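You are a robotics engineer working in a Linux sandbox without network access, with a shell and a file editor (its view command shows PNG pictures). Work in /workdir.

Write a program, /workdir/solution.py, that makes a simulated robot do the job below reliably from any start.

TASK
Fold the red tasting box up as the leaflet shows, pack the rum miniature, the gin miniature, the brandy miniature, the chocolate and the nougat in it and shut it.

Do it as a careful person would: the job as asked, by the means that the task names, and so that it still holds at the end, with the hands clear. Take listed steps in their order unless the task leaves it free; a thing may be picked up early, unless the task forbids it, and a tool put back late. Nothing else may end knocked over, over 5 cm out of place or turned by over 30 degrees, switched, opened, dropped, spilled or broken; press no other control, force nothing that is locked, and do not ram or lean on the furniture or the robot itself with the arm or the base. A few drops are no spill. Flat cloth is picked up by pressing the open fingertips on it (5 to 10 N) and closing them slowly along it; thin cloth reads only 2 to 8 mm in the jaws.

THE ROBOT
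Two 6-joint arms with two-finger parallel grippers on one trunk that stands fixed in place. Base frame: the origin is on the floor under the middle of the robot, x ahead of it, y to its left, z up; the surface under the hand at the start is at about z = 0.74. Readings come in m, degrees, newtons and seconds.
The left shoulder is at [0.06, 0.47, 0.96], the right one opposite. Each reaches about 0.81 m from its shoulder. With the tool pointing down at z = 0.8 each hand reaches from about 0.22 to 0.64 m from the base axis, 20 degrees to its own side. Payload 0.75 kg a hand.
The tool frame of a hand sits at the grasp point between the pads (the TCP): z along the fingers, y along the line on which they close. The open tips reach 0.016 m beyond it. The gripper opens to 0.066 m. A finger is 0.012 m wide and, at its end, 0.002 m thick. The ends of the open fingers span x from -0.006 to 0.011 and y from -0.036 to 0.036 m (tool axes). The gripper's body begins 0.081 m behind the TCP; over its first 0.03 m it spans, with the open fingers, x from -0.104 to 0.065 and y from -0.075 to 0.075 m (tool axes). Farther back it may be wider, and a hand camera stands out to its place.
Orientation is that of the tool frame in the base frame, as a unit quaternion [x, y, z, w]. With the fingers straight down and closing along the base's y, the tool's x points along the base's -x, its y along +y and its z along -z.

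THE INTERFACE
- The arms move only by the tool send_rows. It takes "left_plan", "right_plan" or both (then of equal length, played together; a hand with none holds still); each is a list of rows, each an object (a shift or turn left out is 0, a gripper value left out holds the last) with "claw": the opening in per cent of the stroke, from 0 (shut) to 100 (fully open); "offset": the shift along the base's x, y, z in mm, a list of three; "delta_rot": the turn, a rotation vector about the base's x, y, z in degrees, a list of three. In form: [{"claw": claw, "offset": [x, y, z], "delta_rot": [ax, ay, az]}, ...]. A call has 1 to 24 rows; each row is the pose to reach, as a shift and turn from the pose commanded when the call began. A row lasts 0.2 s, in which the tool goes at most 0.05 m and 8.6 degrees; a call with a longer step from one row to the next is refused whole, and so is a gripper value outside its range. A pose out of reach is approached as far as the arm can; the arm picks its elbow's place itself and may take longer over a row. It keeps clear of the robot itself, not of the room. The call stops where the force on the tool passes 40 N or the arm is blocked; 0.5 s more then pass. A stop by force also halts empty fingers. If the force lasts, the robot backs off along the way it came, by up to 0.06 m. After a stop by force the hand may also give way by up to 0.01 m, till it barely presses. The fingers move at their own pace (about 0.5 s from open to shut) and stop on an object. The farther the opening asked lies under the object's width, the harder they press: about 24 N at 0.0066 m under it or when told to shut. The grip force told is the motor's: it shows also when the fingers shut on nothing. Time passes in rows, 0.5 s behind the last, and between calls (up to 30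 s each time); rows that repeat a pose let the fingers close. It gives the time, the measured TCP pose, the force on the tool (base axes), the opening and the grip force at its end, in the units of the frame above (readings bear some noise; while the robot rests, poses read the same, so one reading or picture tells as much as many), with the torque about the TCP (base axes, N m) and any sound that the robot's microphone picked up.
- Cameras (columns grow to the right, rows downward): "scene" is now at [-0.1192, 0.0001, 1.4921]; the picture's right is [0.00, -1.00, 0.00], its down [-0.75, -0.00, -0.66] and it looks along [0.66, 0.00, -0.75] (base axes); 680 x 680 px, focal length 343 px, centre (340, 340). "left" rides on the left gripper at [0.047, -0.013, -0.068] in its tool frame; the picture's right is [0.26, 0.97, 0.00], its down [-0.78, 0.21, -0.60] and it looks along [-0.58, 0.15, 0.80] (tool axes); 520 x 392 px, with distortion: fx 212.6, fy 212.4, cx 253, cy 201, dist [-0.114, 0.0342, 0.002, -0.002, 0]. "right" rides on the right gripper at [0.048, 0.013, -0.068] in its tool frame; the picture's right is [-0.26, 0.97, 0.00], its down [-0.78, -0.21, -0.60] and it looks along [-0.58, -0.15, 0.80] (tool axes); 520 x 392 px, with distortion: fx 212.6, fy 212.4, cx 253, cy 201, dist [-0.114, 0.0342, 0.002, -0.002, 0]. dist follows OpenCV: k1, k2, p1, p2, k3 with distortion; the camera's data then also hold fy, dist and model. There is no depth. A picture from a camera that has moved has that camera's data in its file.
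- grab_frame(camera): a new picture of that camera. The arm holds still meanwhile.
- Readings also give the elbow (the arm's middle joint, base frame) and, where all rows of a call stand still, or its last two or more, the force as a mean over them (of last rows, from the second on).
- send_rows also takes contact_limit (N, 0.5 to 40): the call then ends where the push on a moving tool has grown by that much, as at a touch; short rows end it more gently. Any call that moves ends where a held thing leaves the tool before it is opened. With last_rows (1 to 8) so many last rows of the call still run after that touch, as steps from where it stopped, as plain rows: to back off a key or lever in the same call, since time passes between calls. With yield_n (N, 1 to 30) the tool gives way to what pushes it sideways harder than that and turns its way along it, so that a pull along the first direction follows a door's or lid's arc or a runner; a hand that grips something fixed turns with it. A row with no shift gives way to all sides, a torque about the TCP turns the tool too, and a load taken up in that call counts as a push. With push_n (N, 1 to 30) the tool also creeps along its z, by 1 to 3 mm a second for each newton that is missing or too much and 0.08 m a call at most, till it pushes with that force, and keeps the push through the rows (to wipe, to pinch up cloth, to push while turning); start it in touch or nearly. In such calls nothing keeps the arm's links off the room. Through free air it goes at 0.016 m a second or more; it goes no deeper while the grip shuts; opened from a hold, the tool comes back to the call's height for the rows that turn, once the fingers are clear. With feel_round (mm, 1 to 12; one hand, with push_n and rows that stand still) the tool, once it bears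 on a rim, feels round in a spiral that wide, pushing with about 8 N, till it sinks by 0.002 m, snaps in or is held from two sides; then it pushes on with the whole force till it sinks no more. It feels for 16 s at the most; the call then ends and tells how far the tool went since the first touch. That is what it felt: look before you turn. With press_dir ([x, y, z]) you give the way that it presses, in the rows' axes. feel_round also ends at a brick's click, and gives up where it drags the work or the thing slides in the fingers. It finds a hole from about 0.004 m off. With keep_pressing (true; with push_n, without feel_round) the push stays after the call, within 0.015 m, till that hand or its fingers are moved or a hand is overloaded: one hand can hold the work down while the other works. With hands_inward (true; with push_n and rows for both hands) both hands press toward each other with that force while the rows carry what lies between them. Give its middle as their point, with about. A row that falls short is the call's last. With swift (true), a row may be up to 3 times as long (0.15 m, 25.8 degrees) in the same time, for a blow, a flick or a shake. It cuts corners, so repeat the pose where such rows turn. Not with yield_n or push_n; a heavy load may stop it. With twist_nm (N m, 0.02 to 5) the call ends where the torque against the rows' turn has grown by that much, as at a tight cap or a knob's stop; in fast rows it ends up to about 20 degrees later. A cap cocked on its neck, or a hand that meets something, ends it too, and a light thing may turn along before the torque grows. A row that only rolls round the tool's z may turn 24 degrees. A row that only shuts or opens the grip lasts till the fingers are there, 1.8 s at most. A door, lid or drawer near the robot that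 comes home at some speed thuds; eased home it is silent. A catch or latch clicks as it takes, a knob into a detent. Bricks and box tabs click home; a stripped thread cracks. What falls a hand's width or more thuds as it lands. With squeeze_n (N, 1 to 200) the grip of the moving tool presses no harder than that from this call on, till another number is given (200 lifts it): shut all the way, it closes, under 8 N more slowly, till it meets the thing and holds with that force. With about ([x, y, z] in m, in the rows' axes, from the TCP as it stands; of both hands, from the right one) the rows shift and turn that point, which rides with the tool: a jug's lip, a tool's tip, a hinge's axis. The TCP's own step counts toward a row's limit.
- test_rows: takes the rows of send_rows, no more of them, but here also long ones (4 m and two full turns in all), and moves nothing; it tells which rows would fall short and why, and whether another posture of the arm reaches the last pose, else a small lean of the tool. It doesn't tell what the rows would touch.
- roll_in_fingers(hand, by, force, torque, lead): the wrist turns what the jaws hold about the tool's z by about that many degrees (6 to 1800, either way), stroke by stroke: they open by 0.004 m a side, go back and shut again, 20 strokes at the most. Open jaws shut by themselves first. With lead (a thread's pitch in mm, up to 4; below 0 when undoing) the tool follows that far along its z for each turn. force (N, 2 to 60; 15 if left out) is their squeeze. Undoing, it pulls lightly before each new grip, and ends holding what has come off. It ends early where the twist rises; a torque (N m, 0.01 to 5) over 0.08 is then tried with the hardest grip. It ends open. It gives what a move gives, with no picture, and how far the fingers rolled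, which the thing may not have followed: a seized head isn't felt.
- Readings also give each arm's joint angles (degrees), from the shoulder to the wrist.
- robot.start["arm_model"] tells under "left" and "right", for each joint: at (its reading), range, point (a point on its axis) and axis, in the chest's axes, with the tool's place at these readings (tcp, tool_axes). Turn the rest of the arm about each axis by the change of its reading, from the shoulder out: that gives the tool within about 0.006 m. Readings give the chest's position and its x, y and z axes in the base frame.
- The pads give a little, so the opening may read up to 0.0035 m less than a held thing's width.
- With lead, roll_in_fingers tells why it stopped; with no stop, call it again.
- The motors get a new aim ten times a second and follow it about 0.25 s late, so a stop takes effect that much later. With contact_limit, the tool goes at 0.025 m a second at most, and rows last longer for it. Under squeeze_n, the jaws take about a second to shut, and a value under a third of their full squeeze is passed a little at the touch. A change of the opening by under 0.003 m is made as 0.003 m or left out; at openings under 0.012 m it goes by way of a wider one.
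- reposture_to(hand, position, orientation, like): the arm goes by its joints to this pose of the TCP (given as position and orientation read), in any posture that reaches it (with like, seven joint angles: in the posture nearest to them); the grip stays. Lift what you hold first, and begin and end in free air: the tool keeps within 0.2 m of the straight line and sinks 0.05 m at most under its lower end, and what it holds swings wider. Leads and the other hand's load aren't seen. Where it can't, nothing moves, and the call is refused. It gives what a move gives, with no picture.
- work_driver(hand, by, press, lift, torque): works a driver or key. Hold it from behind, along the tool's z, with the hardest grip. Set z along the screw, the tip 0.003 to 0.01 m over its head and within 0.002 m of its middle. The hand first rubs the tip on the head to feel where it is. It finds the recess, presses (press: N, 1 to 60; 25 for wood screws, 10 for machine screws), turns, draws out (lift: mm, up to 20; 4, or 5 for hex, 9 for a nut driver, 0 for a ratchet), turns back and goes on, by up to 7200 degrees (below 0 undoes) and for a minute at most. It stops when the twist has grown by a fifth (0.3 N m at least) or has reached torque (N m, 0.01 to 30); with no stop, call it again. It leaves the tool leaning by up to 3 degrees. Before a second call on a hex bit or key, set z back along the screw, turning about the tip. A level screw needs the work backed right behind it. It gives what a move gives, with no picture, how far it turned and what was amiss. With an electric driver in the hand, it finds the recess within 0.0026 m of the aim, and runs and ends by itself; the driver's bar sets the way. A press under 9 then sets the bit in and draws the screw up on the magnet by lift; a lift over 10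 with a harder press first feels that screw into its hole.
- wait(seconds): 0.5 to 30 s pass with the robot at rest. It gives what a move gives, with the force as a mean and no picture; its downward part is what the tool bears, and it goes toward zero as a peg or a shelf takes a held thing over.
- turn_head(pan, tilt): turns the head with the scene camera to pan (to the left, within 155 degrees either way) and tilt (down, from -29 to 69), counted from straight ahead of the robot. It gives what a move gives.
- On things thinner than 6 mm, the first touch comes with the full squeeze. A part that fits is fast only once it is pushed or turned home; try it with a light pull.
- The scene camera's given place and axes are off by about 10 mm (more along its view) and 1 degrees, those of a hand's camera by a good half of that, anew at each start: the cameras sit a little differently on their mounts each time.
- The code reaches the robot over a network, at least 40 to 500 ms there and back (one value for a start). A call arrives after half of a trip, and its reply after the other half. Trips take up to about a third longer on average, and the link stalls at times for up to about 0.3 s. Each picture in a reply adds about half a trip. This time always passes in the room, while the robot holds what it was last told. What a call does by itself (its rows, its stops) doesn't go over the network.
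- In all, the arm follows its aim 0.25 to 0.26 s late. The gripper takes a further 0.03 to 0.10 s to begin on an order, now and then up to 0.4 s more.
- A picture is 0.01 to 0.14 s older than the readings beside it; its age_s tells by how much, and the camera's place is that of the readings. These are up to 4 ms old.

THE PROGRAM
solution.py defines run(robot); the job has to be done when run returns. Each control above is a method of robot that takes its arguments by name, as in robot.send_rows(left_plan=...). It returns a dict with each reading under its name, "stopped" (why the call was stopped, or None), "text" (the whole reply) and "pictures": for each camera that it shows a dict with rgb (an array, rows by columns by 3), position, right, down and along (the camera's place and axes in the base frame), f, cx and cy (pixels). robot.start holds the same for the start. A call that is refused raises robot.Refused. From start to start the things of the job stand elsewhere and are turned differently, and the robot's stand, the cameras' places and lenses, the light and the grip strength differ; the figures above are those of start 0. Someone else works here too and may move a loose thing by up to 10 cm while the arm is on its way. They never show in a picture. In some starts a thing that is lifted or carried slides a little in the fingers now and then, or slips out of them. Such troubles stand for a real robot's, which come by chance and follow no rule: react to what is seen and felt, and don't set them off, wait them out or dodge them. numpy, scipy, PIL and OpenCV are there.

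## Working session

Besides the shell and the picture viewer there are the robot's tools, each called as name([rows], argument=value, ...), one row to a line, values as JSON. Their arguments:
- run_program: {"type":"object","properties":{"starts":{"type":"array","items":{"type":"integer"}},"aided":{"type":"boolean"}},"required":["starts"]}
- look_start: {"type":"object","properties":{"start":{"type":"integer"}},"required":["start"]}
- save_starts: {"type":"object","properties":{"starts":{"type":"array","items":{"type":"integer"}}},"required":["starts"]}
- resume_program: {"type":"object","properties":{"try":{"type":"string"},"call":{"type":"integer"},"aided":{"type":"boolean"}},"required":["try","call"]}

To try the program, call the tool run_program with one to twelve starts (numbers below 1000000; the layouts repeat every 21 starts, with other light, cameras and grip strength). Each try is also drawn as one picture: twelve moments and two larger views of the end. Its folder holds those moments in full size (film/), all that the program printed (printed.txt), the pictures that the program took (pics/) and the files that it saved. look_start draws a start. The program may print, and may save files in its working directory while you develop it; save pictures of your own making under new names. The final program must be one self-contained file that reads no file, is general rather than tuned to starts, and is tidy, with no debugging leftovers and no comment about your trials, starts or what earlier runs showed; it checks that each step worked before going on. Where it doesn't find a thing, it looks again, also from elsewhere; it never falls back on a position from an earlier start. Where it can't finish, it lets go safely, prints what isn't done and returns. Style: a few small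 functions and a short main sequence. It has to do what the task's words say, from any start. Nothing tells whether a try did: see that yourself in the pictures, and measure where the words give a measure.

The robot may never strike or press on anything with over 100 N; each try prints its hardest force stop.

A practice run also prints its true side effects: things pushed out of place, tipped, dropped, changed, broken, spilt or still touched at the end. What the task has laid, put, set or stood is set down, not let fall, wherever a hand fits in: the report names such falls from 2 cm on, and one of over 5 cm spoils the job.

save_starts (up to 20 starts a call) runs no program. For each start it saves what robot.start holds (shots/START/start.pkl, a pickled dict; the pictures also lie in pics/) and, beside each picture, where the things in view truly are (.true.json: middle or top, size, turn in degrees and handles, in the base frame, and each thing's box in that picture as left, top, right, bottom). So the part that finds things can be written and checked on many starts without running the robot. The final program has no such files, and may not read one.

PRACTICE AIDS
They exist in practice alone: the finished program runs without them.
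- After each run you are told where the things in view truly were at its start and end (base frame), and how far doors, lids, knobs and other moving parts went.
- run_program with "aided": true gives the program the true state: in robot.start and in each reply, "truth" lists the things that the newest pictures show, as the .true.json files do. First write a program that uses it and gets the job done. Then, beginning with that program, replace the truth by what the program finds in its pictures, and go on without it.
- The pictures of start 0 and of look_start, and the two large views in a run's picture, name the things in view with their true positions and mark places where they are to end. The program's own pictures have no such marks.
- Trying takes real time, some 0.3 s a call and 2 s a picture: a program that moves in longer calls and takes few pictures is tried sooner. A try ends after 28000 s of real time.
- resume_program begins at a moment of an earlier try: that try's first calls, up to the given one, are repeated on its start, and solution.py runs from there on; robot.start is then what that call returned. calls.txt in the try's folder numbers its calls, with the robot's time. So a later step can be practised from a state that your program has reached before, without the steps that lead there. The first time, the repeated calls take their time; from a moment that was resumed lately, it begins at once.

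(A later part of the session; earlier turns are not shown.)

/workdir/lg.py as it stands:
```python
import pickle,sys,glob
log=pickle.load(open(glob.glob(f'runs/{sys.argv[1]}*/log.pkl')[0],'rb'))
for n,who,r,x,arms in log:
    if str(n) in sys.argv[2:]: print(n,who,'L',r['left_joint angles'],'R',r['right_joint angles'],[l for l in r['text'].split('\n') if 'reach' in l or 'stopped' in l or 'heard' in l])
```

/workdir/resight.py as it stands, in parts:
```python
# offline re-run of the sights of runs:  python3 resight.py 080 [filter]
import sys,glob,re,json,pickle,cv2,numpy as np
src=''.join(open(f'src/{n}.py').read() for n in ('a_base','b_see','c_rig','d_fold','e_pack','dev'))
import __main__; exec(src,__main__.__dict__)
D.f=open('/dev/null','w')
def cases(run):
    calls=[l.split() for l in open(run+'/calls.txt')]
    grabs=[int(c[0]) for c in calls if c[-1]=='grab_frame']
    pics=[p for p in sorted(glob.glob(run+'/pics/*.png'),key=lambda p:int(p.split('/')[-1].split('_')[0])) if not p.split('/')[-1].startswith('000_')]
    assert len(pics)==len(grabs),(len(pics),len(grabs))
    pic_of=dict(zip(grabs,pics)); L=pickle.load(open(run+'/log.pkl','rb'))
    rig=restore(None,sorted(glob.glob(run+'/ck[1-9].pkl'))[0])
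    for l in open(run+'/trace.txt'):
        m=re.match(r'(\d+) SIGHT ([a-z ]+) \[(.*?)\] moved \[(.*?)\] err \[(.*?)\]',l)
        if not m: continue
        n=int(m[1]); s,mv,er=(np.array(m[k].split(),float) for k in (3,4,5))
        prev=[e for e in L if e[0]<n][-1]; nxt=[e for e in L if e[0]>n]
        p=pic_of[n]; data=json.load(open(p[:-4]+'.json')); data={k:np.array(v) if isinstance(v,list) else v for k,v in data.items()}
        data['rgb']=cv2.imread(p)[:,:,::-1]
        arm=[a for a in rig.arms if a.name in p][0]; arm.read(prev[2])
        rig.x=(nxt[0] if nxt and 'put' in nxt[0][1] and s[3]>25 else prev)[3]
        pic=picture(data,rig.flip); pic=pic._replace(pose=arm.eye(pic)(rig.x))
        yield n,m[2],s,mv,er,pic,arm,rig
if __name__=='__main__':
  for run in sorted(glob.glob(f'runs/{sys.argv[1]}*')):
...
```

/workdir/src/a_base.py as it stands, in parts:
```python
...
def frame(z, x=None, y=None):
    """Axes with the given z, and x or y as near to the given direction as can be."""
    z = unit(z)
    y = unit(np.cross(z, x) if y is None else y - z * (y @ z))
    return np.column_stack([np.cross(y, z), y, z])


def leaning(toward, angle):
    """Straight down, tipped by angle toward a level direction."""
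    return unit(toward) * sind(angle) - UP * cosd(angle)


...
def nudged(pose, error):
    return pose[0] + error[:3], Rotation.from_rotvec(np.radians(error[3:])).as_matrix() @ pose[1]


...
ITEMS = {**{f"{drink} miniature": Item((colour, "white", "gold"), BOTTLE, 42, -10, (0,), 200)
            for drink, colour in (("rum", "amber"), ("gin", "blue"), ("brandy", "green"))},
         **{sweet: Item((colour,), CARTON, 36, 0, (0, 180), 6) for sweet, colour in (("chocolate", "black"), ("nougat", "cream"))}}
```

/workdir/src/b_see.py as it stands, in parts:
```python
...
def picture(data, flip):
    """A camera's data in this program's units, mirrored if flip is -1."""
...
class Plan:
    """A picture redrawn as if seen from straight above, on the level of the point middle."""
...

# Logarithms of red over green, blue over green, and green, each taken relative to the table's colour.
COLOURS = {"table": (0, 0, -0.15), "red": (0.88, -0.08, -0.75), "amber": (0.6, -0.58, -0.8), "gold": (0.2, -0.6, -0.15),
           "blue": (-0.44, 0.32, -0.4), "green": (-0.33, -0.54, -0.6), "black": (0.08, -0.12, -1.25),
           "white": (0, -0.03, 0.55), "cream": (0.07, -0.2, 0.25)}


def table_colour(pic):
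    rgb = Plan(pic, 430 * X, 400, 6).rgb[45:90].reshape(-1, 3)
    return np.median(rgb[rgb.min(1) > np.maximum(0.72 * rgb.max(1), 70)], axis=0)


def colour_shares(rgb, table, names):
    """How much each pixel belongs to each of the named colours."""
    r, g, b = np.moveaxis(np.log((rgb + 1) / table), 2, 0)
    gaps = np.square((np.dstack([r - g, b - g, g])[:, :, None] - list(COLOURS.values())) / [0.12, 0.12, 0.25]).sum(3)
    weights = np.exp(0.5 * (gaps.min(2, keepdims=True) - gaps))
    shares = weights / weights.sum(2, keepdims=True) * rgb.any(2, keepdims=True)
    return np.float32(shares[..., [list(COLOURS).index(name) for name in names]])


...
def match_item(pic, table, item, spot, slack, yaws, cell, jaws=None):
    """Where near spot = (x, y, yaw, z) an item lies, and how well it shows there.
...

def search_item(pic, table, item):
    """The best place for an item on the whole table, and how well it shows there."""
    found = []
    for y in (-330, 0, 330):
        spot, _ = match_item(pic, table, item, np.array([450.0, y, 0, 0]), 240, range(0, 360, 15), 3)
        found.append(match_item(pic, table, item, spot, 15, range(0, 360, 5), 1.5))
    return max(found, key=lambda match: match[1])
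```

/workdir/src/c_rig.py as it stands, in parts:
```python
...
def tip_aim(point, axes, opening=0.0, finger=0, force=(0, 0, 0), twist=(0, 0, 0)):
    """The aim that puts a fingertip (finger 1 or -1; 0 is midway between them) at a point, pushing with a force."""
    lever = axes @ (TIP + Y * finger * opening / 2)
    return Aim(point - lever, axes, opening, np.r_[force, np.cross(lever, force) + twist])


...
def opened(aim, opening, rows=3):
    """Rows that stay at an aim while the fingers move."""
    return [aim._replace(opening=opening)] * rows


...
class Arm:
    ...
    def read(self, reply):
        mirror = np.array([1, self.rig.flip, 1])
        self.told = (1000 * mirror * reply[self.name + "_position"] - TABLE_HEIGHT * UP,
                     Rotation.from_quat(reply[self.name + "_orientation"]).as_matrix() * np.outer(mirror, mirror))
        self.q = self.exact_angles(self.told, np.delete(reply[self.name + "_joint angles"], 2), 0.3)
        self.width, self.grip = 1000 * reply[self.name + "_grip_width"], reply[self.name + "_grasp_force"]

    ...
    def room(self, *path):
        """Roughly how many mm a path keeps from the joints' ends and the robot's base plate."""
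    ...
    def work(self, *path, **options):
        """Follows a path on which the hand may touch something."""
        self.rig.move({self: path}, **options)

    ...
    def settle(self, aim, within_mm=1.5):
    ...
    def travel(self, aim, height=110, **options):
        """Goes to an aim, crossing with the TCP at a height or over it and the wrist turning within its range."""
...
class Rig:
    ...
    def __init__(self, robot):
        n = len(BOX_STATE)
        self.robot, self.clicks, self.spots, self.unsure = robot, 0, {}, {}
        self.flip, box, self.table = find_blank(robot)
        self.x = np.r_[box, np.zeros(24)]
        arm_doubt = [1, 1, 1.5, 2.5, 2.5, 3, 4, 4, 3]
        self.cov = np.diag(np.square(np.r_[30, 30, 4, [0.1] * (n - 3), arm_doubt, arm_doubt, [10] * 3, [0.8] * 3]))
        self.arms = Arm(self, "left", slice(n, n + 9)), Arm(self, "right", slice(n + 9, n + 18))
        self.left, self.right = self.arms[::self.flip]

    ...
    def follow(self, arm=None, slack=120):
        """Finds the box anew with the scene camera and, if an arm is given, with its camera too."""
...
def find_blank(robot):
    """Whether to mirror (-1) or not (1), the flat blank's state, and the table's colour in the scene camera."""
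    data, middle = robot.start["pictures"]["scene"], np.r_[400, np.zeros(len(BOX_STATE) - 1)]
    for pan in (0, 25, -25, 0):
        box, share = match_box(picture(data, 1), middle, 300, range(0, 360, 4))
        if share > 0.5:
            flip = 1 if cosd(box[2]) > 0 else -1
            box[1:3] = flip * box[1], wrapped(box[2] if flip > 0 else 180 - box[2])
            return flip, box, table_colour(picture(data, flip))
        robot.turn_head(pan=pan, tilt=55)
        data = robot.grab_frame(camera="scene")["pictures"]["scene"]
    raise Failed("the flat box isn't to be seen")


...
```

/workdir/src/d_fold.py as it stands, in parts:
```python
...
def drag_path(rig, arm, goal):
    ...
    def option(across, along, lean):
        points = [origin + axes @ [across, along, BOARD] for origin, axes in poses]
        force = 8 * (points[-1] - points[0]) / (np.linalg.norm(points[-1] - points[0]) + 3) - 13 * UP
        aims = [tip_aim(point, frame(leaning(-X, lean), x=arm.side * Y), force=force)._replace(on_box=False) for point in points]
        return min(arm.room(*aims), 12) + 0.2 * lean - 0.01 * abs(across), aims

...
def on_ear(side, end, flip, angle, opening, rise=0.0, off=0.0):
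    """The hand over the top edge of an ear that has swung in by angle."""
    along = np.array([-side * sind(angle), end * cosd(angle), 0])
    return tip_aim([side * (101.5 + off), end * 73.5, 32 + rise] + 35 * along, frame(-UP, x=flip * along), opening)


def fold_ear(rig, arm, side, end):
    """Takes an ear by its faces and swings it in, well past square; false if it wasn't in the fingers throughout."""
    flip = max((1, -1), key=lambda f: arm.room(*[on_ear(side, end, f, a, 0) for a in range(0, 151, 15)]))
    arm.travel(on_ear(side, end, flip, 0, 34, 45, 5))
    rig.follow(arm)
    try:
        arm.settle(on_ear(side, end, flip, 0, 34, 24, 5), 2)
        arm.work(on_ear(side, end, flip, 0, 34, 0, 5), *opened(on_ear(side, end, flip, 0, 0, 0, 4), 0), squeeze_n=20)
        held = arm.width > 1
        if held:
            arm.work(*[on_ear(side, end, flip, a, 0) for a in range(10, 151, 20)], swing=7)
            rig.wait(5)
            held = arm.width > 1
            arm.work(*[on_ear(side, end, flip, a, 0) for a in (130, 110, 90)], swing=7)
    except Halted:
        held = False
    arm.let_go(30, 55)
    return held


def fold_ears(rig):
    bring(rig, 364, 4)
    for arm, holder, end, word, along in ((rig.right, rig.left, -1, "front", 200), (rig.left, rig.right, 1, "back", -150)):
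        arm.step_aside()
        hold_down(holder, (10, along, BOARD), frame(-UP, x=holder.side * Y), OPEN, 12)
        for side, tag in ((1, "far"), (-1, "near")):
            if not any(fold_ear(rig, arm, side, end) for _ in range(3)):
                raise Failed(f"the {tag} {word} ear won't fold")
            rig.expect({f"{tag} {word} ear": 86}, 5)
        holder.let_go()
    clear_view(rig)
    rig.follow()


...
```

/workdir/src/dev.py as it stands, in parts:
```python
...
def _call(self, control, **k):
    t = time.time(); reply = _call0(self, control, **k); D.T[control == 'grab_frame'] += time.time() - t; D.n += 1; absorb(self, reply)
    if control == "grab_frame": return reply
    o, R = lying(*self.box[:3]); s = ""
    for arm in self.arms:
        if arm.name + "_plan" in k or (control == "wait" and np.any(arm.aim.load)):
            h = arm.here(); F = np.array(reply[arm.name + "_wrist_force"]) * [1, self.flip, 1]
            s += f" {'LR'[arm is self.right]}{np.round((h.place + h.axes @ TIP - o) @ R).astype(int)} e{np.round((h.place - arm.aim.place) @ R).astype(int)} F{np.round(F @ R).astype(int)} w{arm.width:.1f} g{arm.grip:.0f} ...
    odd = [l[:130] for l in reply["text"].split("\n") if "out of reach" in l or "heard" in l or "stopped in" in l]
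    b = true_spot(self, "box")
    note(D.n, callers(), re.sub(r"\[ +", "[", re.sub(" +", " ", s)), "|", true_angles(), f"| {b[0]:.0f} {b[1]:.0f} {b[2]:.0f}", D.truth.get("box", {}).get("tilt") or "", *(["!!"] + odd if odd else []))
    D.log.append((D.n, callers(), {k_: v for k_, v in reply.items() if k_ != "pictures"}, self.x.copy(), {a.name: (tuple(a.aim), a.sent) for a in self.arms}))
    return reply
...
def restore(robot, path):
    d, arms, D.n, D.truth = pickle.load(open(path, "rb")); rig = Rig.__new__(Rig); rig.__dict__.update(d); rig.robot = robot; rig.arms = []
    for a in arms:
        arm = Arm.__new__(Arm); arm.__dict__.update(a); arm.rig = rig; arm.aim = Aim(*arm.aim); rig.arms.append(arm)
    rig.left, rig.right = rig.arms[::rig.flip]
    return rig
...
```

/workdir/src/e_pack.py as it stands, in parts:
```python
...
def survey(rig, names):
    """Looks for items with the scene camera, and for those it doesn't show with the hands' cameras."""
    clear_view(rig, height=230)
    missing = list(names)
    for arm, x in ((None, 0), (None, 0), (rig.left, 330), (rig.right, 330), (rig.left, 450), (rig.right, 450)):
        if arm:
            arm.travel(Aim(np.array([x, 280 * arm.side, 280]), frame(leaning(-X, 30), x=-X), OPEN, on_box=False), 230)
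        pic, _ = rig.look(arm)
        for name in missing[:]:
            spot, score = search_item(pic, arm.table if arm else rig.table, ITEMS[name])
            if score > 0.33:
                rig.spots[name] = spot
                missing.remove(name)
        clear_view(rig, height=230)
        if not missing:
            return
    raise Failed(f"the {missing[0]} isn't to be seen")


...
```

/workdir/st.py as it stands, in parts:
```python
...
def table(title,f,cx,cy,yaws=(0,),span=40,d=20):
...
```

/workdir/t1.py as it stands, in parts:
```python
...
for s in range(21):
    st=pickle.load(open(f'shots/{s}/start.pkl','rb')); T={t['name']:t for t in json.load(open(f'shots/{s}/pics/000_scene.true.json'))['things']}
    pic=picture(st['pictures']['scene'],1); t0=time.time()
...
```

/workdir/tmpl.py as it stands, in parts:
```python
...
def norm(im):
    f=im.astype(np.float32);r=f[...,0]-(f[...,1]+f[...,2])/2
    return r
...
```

View /workdir/v/a.png

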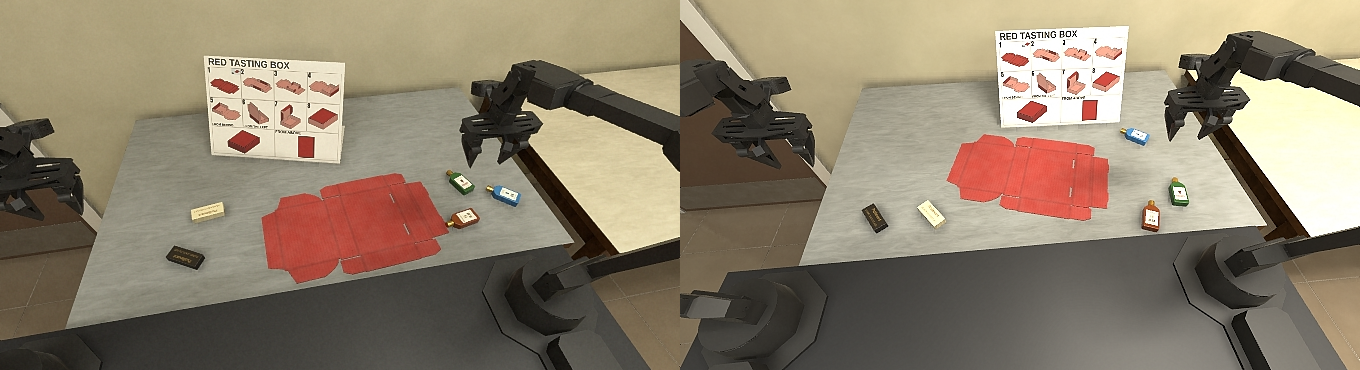

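```bash
cd /workdir && cat > x4.py <<'E'
exec(open('resight.py').read().replace("if __name__=='__main__':","if 0:"))
def load(p):
    data=json.load(open(p[:-4]+'.json')); data={k:np.array(v) if isinstance(v,list) else v for k,v in data.items()}
    data['rgb']=cv2.imread(p)[:,:,::-1]; return data
if __name__=='__main__':
  run='runs/082_start16'; rig=restore(None,run+'/ck1.pkl')
  pic=picture(load(run+'/pics/048_scene.png'),rig.flip); pic=pic._replace(pose=nudged(pic.pose,rig.x[-6:]))
  print(rig.table,table_colour(pic))
  for y in(-330,0,330):
    spot,s=match_item(pic,rig.table,ITEMS['nougat'],np.array([450.,y,0,0]),240,range(0,360,15),3); print(spot,s,match_item(pic,rig.table,ITEMS['nougat'],spot,15,range(0,360,5),1.5))
  pl=Plan(pic,np.array([338,195,15.]),10,2); c=np.median(pl.rgb.reshape(-1,3),0); r,g,b=np.log((c+1)/rig.table); print(c,r-g,b-g,g, colour_shares(c[None,None],rig.table,list(COLOURS)))
  for f in sorted(glob.glob('shots/*/pics/000_scene.png'),key=lambda f:int(f.split('/')[1])):
    pic=picture(load(f),1); T=json.load(open(f[:-4]+'.true.json')); T=T if isinstance(T,list) else [v for v in T.values() if isinstance(v,list)][0]
    t=[t for t in T if t['name']=='nougat']
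    if not t: continue
    tb=table_colour(pic); sp,sc=match_item(pic,tb,ITEMS['nougat'],np.r_[np.array(t[0]['centre'][:2])*1000,0,0],30,range(0,180,5),1.5)
    pl=Plan(pic,np.r_[sp[:2],19],10,2); c=np.median(pl.rgb.reshape(-1,3),0); r,g,b=np.log((c+1)/tb); print(f.split('/')[1],tb,c,'%.2f %.2f %.2f score %.2f'%(r-g,b-g,g,sc))
E
python3 x4.py
```

```text
[177.2 173.1 155.2] [187.5 183.2 164.5]
[ 615. -195.   75.    0.] 0.08958625 (array([ 616.5, -198. ,   75. ,    0. ]), np.float32(0.0915523))
[336. 195.  45.   0.] 0.22345383 (array([336. , 196.5, 215. ,   0. ]), np.float32(0.26404744))
[336. 195.  30.   0.] 0.23357375 (array([336. , 196.5,  35. ,   0. ]), np.float32(0.26404744))
[252.6 250.7 204.9] -0.016363114 -0.092179686 0.37463832 [[[0.1 0.  0.  0.  0.  0.  0.  0.6 0.4]]]
0 [139.1 128.5 113.6] [207.7 177.8 127.4] 0.08 -0.21 0.33 score 0.33
1 [137.2 131.1 118.1] [209.6 187.5 139.2] 0.06 -0.19 0.36 score 0.48
2 [134.7 130.8 113.9] [208.1 187.9 134.9] 0.07 -0.19 0.37 score 0.55
3 [127.7 128.7 115.9] [192.7 181.1 134.1] 0.07 -0.19 0.35 score 0.41
4 [123.1 117.6 107.3] [193.  171.3 127.7] 0.07 -0.20 0.38 score 0.53
5 [125.6 122.6 113.2] [193.9 176.7 134. ] 0.07 -0.20 0.37 score 0.55
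6 [149.9 143.6 120.3] [198.5 174.8 117.6] 0.08 -0.22 0.20 score 0.65
7 [136.6 132.  120.3] [212.5 192.  144.1] 0.07 -0.19 0.38 score 0.29
8 [151.8 150.1 132.3] [206.  188.4 135.1] 0.08 -0.20 0.23 score 0.55
9 [128.4 120.7 108.3] [216.4 187.8 138. ] 0.08 -0.20 0.45 score 0.41
10 [130.9 120.5 106.9] [195.5 167.2 122.1] 0.07 -0.19 0.33 score 0.49
11 [125.4 120.2 104.7] [187.2 166.2 116.7] 0.08 -0.21 0.33 score 0.49
12 [121.  121.2 114.9] [180.5 168.  131.7] 0.07 -0.19 0.33 score 0.53
13 [137.8 134.5 122.6] [215.1 195.1 147.3] 0.07 -0.19 0.38 score 0.50
14 [142.7 139.4 123.5] [200.4 187.  137.5] 0.05 -0.18 0.30 score 0.29
15 [169.3 168.8 152.4] [236.1 222.3 165.4] 0.06 -0.19 0.28 score 0.52
16 [177.2 173.1 155.2] [250.3 238.2 176.2] 0.03 -0.19 0.32 score 0.52
17 [150.3 147.5 132.6] [237.  221.  163.6] 0.05 -0.19 0.41 score 0.43
18 [138.5 136.7 128.1] [151.4 136.3  99.1] 0.09 -0.25 0.00 score 0.63
19 [142.8 142.8 142.3] [66.4 65.7 67.6] 0.01 0.03 -0.76 score 0.11
20 [120.  122.2 114.8] [186.  176.5 135.4] 0.07 -0.20 0.37 score 0.50
```

```bash
cd /workdir && python3 lg.py 082_start32 248 251 252 254 255 256 262 265 266 267 | cut -c1-330; python3 - <<'E'
import pickle,numpy as np
np.set_printoptions(precision=1,suppress=True,linewidth=200)
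L=pickle.load(open('/workdir/runs/082_start32/log.pkl','rb'))
for n,who,r,x,arms in L:
    if n in(248,251,252,253,254,255,256,257,262,265,266,267):
        a=arms['right']; print(n,'aim',a[0][0],'sent(before)',a[1][0],'told',np.array(r['right_position'])*1000-[0,0,740], r['right_wrist_torque'])
print([r['text'] for n,who,r,x,arms in L if n==255][0][:900])
E
for s in 21 26 29 31 12 15; do grep -E "^[0-9]+ work<fold_ear" runs/082_start$s/trace.txt | grep -E "R\[1[01][0-9] " | head -1 | cut -c1-120; done
```

```text
248 go<travel<fold_ear L [39.7, 32.2, 0.0, 106.0, 1.5, 40.9, -50.3] R [42.2, 51.2, 0.0, 52.8, -1.1, 78.4, -45.9] []
251 go<settle<fold_ear L [39.7, 32.1, 0.0, 106.1, 1.5, 40.9, -50.3] R [42.2, 52.4, 0.0, 53.8, -0.8, 75.2, -46.2] []
252 go<settle<fold_ear L [39.7, 32.1, 0.0, 106.1, 1.5, 40.9, -50.3] R [41.8, 52.1, 0.0, 55.1, -0.6, 74.1, -46.2] []
254 go<settle<fold_ear L [39.7, 32.1, 0.0, 106.1, 1.5, 40.9, -50.3] R [41.8, 52.0, 0.0, 55.1, -0.6, 74.4, -46.2] []
255 work<fold_ear<fold_ears L [39.7, 32.1, 0.0, 106.1, 1.6, 40.8, -50.3] R [41.6, 52.8, 0.0, 55.4, -0.8, 71.7, -46.3] []
256 work<fold_ear<fold_ears L [39.7, 32.1, 0.0, 106.2, 1.6, 40.9, -50.2] R [47.6, 59.1, 0.0, 42.7, -0.3, 78.2, 103.6] ['stopped in row 23 (right hand): the held thing left the tool; the commanded pose is now the measured one']
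262 go<travel<fold_ear L [39.7, 32.1, 0.0, 106.0, 1.5, 41.0, -50.1] R [41.7, 52.7, 0.0, 46.7, 0.4, 83.7, -47.1] []
265 go<settle<fold_ear L [39.7, 32.1, 0.0, 106.0, 1.5, 41.0, -50.1] R [41.6, 52.5, 0.0, 55.2, -0.4, 74.1, -46.9] []
266 go<settle<fold_ear L [39.7, 32.1, 0.0, 106.0, 1.5, 41.0, -50.1] R [41.6, 52.3, 0.0, 54.5, -0.5, 74.9, -46.4] []
267 work<fold_ear<fold_ears L [39.7, 32.1, 0.0, 106.0, 1.5, 41.0, -50.1] R [41.7, 52.9, 0.0, 55.7, -0.4, 71.8, -46.4] []
248 aim [474.  -99.1  93. ] sent(before) [ 324.6 -408.2  268.2] told [ 472.8 -100.7   89.5] [0.0, 0.06, -0.06]
251 aim [474. -99.  72.] sent(before) [474.9 -97.6  97.5] told [474.8 -97.8  72. ] [-0.03, 0.06, 0.08]
252 aim [474. -99.  72.] sent(before) [476.5 -96.9  78.1] told [ 475.2 -101.6   68.8] [-0.05, -0.01, -0.04]
253 aim [474. -99.  72.] sent(before) [480.8 -98.   91.2] told [ 474.5 -102.5   69.4] [0.04, -0.02, -0.03]
254 aim [474. -99.  72.] sent(before) [481.4 -97.3  94.2] told [ 474.8 -102.1   69.7] [-0.01, -0.02, -0.04]
255 aim [473. -99.  48.] sent(before) [480.2 -97.7  92. ] told [ 481.1 -100.2   60.6] [-0.11, 0.04, 0.08]
256 aim [453.6 -41.5  48. ] sent(before) [477.4 -94.6  68.2] told [453.1 -41.3  61.7] [-0.03, -0.06, -0.08]
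257 aim [453.6 -41.5  48. ] sent(before) [453.1 -41.3  61.7] told [456.9 -38.6  62.5] [0.05, -0.02, 0.05]
262 aim [474. -99.  93.] sent(before) [449.9 -62.1 143.4] told [477.4 -96.6 106.3] [0.01, -0.04, -0.08]
265 aim [474.6 -98.5  72. ] sent(before) [481.  -96.4 113. ] told [ 474.8 -103.1   65. ] [0.01, 0.05, 0.04]
266 aim [474.6 -98.5  72. ] sent(before) [ 478.4 -101.2   74.6] told [ 475.8 -102.4   70.1] [0.05, -0.02, 0.08]
267 aim [473.6 -98.5  48. ] sent(before) [481.  -93.7  93.8] told [ 478.  -100.1   57.7] [0.03, 0.02, 0.05]
t: 561.6
left_position: [0.3759, 0.2036, 0.7588]
left_orientation: [0.699, 0.715, -0.009, 0.009]
left_wrist_force: [2.0, 0.1, 20.4]
left_mean force: [2.62, -0.66, 19.4]
left_wrist_torque: [0.08, 0.6, -0.11]
left_grip_width: 0.0656
left_grasp_force: 0.1
left_joint angles: [39.7, 32.1, 0.0, 106.1, 1.6, 40.8, -50.3]
left_elbow: [0.222, 0.3359, 1.1819]
right_position: [0.4811, -0.1002, 0.8006]
right_orientation: [-0.695, 0.719, -0.006, 0.001]
right_wrist_force: [6.5, 5.2, 5.3]
right_mean force: [5.67, 2.5, 5.15]
right_wrist_torque: [-0.11, 0.04, 0.08]
right_grip_width: 0.0016
right_grasp_force: 20.1
right_joint angles: [41.6, 52.8, 0.0, 55.4, -0.8, 71.7, -46.3]
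right_elbow: [0.2658, -0.2882, 1.0938]
right joints allow a turn about the tool's z of: [220.0, -130.0]
chest position: [-0.0003, -0.0, 0.96]
chest axes: [[1.0, 0.0, 0.0003], [0.0, 1.0, 0.0001], [-0.0003, -0.0001, 1.0]]
head pan, tilt
293 work<fold_ear<fold_ears  R[103 -108 35] e[-3 1 3] F[-2 -1 1] w2.0 g24 | fs88 ffe-1 | 372 2 0 
242 work<fold_ear<fold_ears  R[106 -108 33] e[0 1 1] F[4 3 -1] w6.2 g0 | fs83 ffe-1 | 370 4 0 
236 work<fold_ear<fold_ears  R[106 -107 39] e[1 1 7] F[1 3 3] w2.8 g21 | fs84 ffe-1 | 371 12 1 
260 work<fold_ear<fold_ears  R[107 -109 36] e[1 0 4] F[0 0 5] w3.6 g27 | fs83 ffe-1 | 368 -1 0 
227 work<fold_ear<fold_ears  R[108 -107 37] e[2 2 5] F[3 1 3] w5.1 g2 | fs81 ffe-2 | 361 9 0 
235 work<fold_ear<fold_ears  R[106 -108 38] e[0 0 6] F[0 -1 2] w2.7 g16 | fs85 ffe-1 | 373 14 0 
```

```bash
cd /workdir && python3 - <<'E'
def edit(f,*pairs):
    s=open(f'/workdir/src/{f}.py').read()
    for a,b in pairs:
        assert s.count(a)==1,(f,s.count(a),a)
        s=s.replace(a,b)
    open(f'/workdir/src/{f}.py','w').write(s)
edit('b_see',
('''# Logarithms of red over green, blue over green, and green, each taken relative to the table's colour.
COLOURS = {"table": (0, 0, -0.15), "red": (0.88, -0.08, -0.75), "amber": (0.6, -0.58, -0.8), "gold": (0.2, -0.6, -0.15),
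           "blue": (-0.44, 0.32, -0.4), "green": (-0.33, -0.54, -0.6), "black": (0.08, -0.12, -1.25),
           "white": (0, -0.03, 0.55), "cream": (0.07, -0.2, 0.25)}
''','''# Logarithms of each colour's red, green and blue over the table's.
COLOURS = {"table": (-0.15, -0.15, -0.15), "red": (0.13, -0.75, -0.83), "amber": (-0.2, -0.8, -1.38), "gold": (0.05, -0.15, -0.75),
           "blue": (-0.84, -0.4, -0.08), "green": (-0.93, -0.6, -1.14), "black": (-1.17, -1.25, -1.37),
           "white": (0.55, 0.55, 0.52), "cream": (0.37, 0.3, 0.1)}
'''),
('''    r, g, b = np.moveaxis(np.log((rgb + 1) / table), 2, 0)
    gaps = np.square((np.dstack([r - g, b - g, g])[:, :, None] - list(COLOURS.values())) / [0.12, 0.12, 0.25]).sum(3)
''','''    r, g, b = np.moveaxis(np.log((rgb[:, :, None] + 1) / np.minimum(table * np.exp(list(COLOURS.values())), 256)), 3, 0)
    gaps = ((r - g) / 0.12) ** 2 + ((b - g) / 0.12) ** 2 + (g / 0.25) ** 2
'''),
('''    for y in (-330, 0, 330):
        spot, _ = match_item(pic, table, item, np.array([450.0, y, 0, 0]), 240, range(0, 360, 15), 3)
''','''    for y in (-460, 0, 460):
        spot, _ = match_item(pic, table, item, np.array([460.0, y, 0, 0]), 260, range(0, 360, 15), 3)
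'''))
edit('c_rig',
("self.flip, box, self.table = find_blank(robot)","self.flip, box = find_blank(robot)"),
('''"""Whether to mirror (-1) or not (1), the flat blank's state, and the table's colour in the scene camera."""''','''"""Whether to mirror (-1) or not (1), and the flat blank's state."""'''),
("return flip, box, table_colour(picture(data, flip))","return flip, box"))
edit('e_pack',("arm.table if arm else rig.table","arm.table if arm else table_colour(pic)"))
edit('d_fold',
('''        aims = [tip_aim(point, frame(leaning(-X, lean), x=arm.side * Y), force=force)._replace(on_box=False) for point in points]
''','''        hand = frame(leaning(-X, lean), x=arm.side * Y)
        aims = [tip_aim(point, axes @ hand, force=force)._replace(on_box=False) for point, (_, axes) in zip(points, poses)]
'''),
('''def fold_ear(rig, arm, side, end):
    """Takes an ear by its faces and swings it in, well past square; false if it wasn't in the fingers throughout."""
    flip = max((1, -1), key=lambda f: arm.room(*[on_ear(side, end, f, a, 0) for a in range(0, 151, 15)]))
    arm.travel(on_ear(side, end, flip, 0, 34, 45, 5))
    rig.follow(arm)
    try:
        arm.settle(on_ear(side, end, flip, 0, 34, 24, 5), 2)
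        arm.work(on_ear(side, end, flip, 0, 34, 0, 5), *opened(on_ear(side, end, flip, 0, 0, 0, 4), 0), squeeze_n=20)
        held = arm.width > 1
        if held:
            arm.work(*[on_ear(side, end, flip, a, 0) for a in range(10, 151, 20)], swing=7)
''','''def fold_ear(rig, arm, side, end, start):
    """Grips an ear that stands at about start and swings it in, well past square; false if it wasn't held throughout."""
    flip = max((1, -1), key=lambda f: arm.room(*[on_ear(side, end, f, a, 0) for a in range(0, 151, 15)]))
    arm.travel(on_ear(side, end, flip, start, 34, 45, 5))
    rig.follow(arm)
    try:
        arm.settle(on_ear(side, end, flip, start, 34, 24, 5), 2)
        arm.work(on_ear(side, end, flip, start, 34, 0, 5), step=8)
        arm.work(*opened(arm.aim, 0), squeeze_n=20)
        held = arm.width > 1
        if held:
            arm.work(*[on_ear(side, end, flip, a, 0) for a in np.linspace(start + 10, 150, 8)], swing=7)
'''),
("any(fold_ear(rig, arm, side, end) for _ in range(3))","any(fold_ear(rig, arm, side, end, start) for start in (0, 0, 45, 75, 20))"))
E
cat > x5.py <<'E'
exec(open('x4.py').read().replace("if __name__=='__main__':\n  run","if 0:\n  run"))
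from multiprocessing import Pool
import sys
def one(a):
    f,T=a; pic=picture(load(f),1); tb=table_colour(pic); out=[]
    for n,it in ITEMS.items():
        if n not in T: continue
        sp,sc=search_item(pic,tb,it); err=np.linalg.norm(sp[:2]-T[n])
        # best false candidate
        fs=0
        for y in (-460,0,460):
            for x in (330,600):
              for dy in (-115,115):
                if abs(x-T[n][0])<200 and abs(y+dy-T[n][1])<190: continue
                fs=max(fs,match_item(pic,tb,it,np.array([x,y+dy,0,0.]),130,range(0,360,30),3)[1])
        out.append((n[:4],sc,err,fs,f))
    return out
jobs=[]
for run in sorted(glob.glob('runs/08[02]*')):
    L=pickle.load(open(run+'/log.pkl','rb')); T={}
    for n,who,r,x,arms in L:
        if n<=36: T.update({t['name']:np.array(t['centre'][:2])*1000 for t in r.get('truth',[])})
    calls=[l.split() for l in open(run+'/calls.txt')]; grabs=[int(c[0]) for c in calls if c[-1]=='grab_frame']
    pics=[p for p in sorted(glob.glob(run+'/pics/*.png'),key=lambda p:int(p.split('/')[-1].split('_')[0])) if not p.split('/')[-1].startswith('000_')]
    jobs.append(([p for g,p in zip(grabs,pics) if g>35 and 'scene' in p][0],T))
R=[o for r in Pool(8).map(one,jobs) for o in r]
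for k in('rum ','gin ','bran','choc','noug'):
    v=[o for o in R if o[0]==k]; print(k,'scores',sorted(round(float(o[1]),2) for o in v)[:6],'max err %.0f'%max(o[2] for o in v),'false',sorted(round(float(o[3]),2) for o in v)[-4:])
E
time python3 x5.py
```

```text
Traceback (most recent call last):
  File "/workdir/x5.py", line 22, in <module>
    if n<=36: T.update({t['name']:np.array(t['centre'][:2])*1000 for t in r.get('truth',[])})
                                           ~^^^^^^^^^^
KeyError: 'centre'

real	0m0.909s
user	0m1.026s
sys	0m0.075s
```

```bash
cd /workdir && sed -i "s/for t in r.get('truth',\[\])})/for t in r.get('truth',[]) if 'centre' in t})/" x5.py && time OMP_NUM_THREADS=1 python3 x5.py; nproc
```

```text
rum  scores [0.4, 0.48, 0.49, 0.51, 0.51, 0.51] max err 41 false [0.34, 0.37, 0.38, 0.39]
gin  scores [0.56, 0.59, 0.6, 0.6, 0.61, 0.62] max err 47 false [0.18, 0.19, 0.2, 0.33]
bran scores [0.46, 0.51, 0.52, 0.53, 0.55, 0.61] max err 46 false [0.17, 0.19, 0.2, 0.2]
choc scores [0.6, 0.74, 0.76, 0.76, 0.77, 0.77] max err 47 false [0.52, 0.53, 0.55, 0.61]
noug scores [0.44, 0.46, 0.48, 0.51, 0.53, 0.54] max err 55 false [0.29, 0.31, 0.31, 0.36]
2
real	2m4.373s
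user	4m0.619s
sys	0m3.464s
```

```bash
cd /workdir && python3 - <<'E'
def edit(f,*pairs):
    s=open(f'/workdir/src/{f}.py').read()
    for a,b in pairs:
        assert s.count(a)==1,(f,s.count(a),a)
        s=s.replace(a,b)
    open(f'/workdir/src/{f}.py','w').write(s)
edit('b_see',
('''def search_item(pic, table, item):
    """The best place for an item on the whole table, and how well it shows there."""
    found = []
''','''def without_robot(pic, table):
    """A picture in which the large dark patches are blanked."""
    _, labels, stats, _ = cv2.connectedComponentsWithStats(np.uint8(pic.rgb.max(2) < 0.55 * table[1]))
    large = np.uint8(labels > 0) * (stats[labels, cv2.CC_STAT_AREA] > 4000)
    return pic._replace(rgb=pic.rgb * (1 - cv2.dilate(large, np.ones((5, 5))))[..., None])


def search_item(pic, table, item):
    """The best place for an item on the whole table, and how well it shows there."""
    pic, found = without_robot(pic, table), []
'''))
open('/workdir/ed.py','w').write('''def edit(f,*pairs):
    s=open(f'/workdir/src/{f}.py').read()
    for a,b in pairs:
        assert s.count(a)==1,(f,s.count(a),a)
        s=s.replace(a,b)
    open(f'/workdir/src/{f}.py','w').write(s)
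''')
E
python3 - <<'E'
s=open('/workdir/x5.py').read()
s=s.replace("fs=0\n","fs=(0,None); wp=without_robot(pic,tb)\n").replace("fs=max(fs,match_item(pic,tb,it,np.array([x,y+dy,0,0.]),130,range(0,360,30),3)[1])","m=match_item(wp,tb,it,np.array([x,y+dy,0,0.]),130,range(0,360,30),3); fs=max(fs,(m[1],m[0][:2].astype(int).tolist()),key=lambda v:v[0])")
s=s.replace("'false',sorted(round(float(o[3]),2) for o in v)[-4:])","'false',sorted((round(float(o[3][0]),2),o[3][1],o[4].split('/')[1][9:]) for o in v)[-3:],'weakest',min(v,key=lambda o:o[1])[4])").replace("Pool(8)","Pool(2)")
open('/workdir/x5.py','w').write(s)
E
time OMP_NUM_THREADS=1 python3 x5.py
```

```text
rum  scores [0.24, 0.32, 0.48, 0.51, 0.51, 0.51] max err 41 false [(0.19, [513, -524], '7'), (0.24, [297, -208], '0'), (0.25, [282, -244], '21')] weakest runs/080_start13/pics/047_scene.png
gin  scores [0.56, 0.59, 0.6, 0.6, 0.61, 0.62] max err 47 false [(0.19, [393, -497], '13'), (0.2, [303, -279], '29'), (0.33, [582, -449], '7')] weakest runs/080_start13/pics/047_scene.png
bran scores [0.22, 0.46, 0.51, 0.52, 0.53, 0.55] max err 154 false [(0.19, [399, -474], '1'), (0.2, [336, -252], '15'), (0.2, [570, -282], '29')] weakest runs/082_start31/pics/047_scene.png
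choc scores [0.49, 0.74, 0.76, 0.76, 0.77, 0.77] max err 544 false [(0.31, [255, 584], '16'), (0.4, [213, -575], '29'), (0.48, [516, 662], '9')] weakest runs/080_start9/pics/047_scene.png
noug scores [0.44, 0.46, 0.48, 0.51, 0.53, 0.54] max err 55 false [(0.34, [609, -704], '15'), (0.35, [609, -686], '31'), (0.39, [612, -671], '12')] weakest runs/082_start16/pics/047_scene.png
real	1m41.238s
user	3m14.400s
sys	0m3.181s
```

```bash
cd /workdir && cat > x6.py <<'E'
exec(open('x4.py').read().replace("if __name__=='__main__':\n  run","if 0:\n  run"))
ims=[]
for r in ('080_start13','082_start31','080_start9','082_start12'):
    pic=picture(load(f'runs/{r}/pics/047_scene.png'),1); wp=without_robot(pic,table_colour(pic))
    im=np.uint8(pic.rgb[...,::-1]).copy(); m=~wp.rgb.any(2); im[m]=im[m]*0.6+[90,0,0]; ims.append(im[200:480])
cv2.imwrite('v/a.png',np.vstack([np.hstack(ims[:2]),np.hstack(ims[2:])]))
E
python3 x6.py
```

```text
(no output)
```

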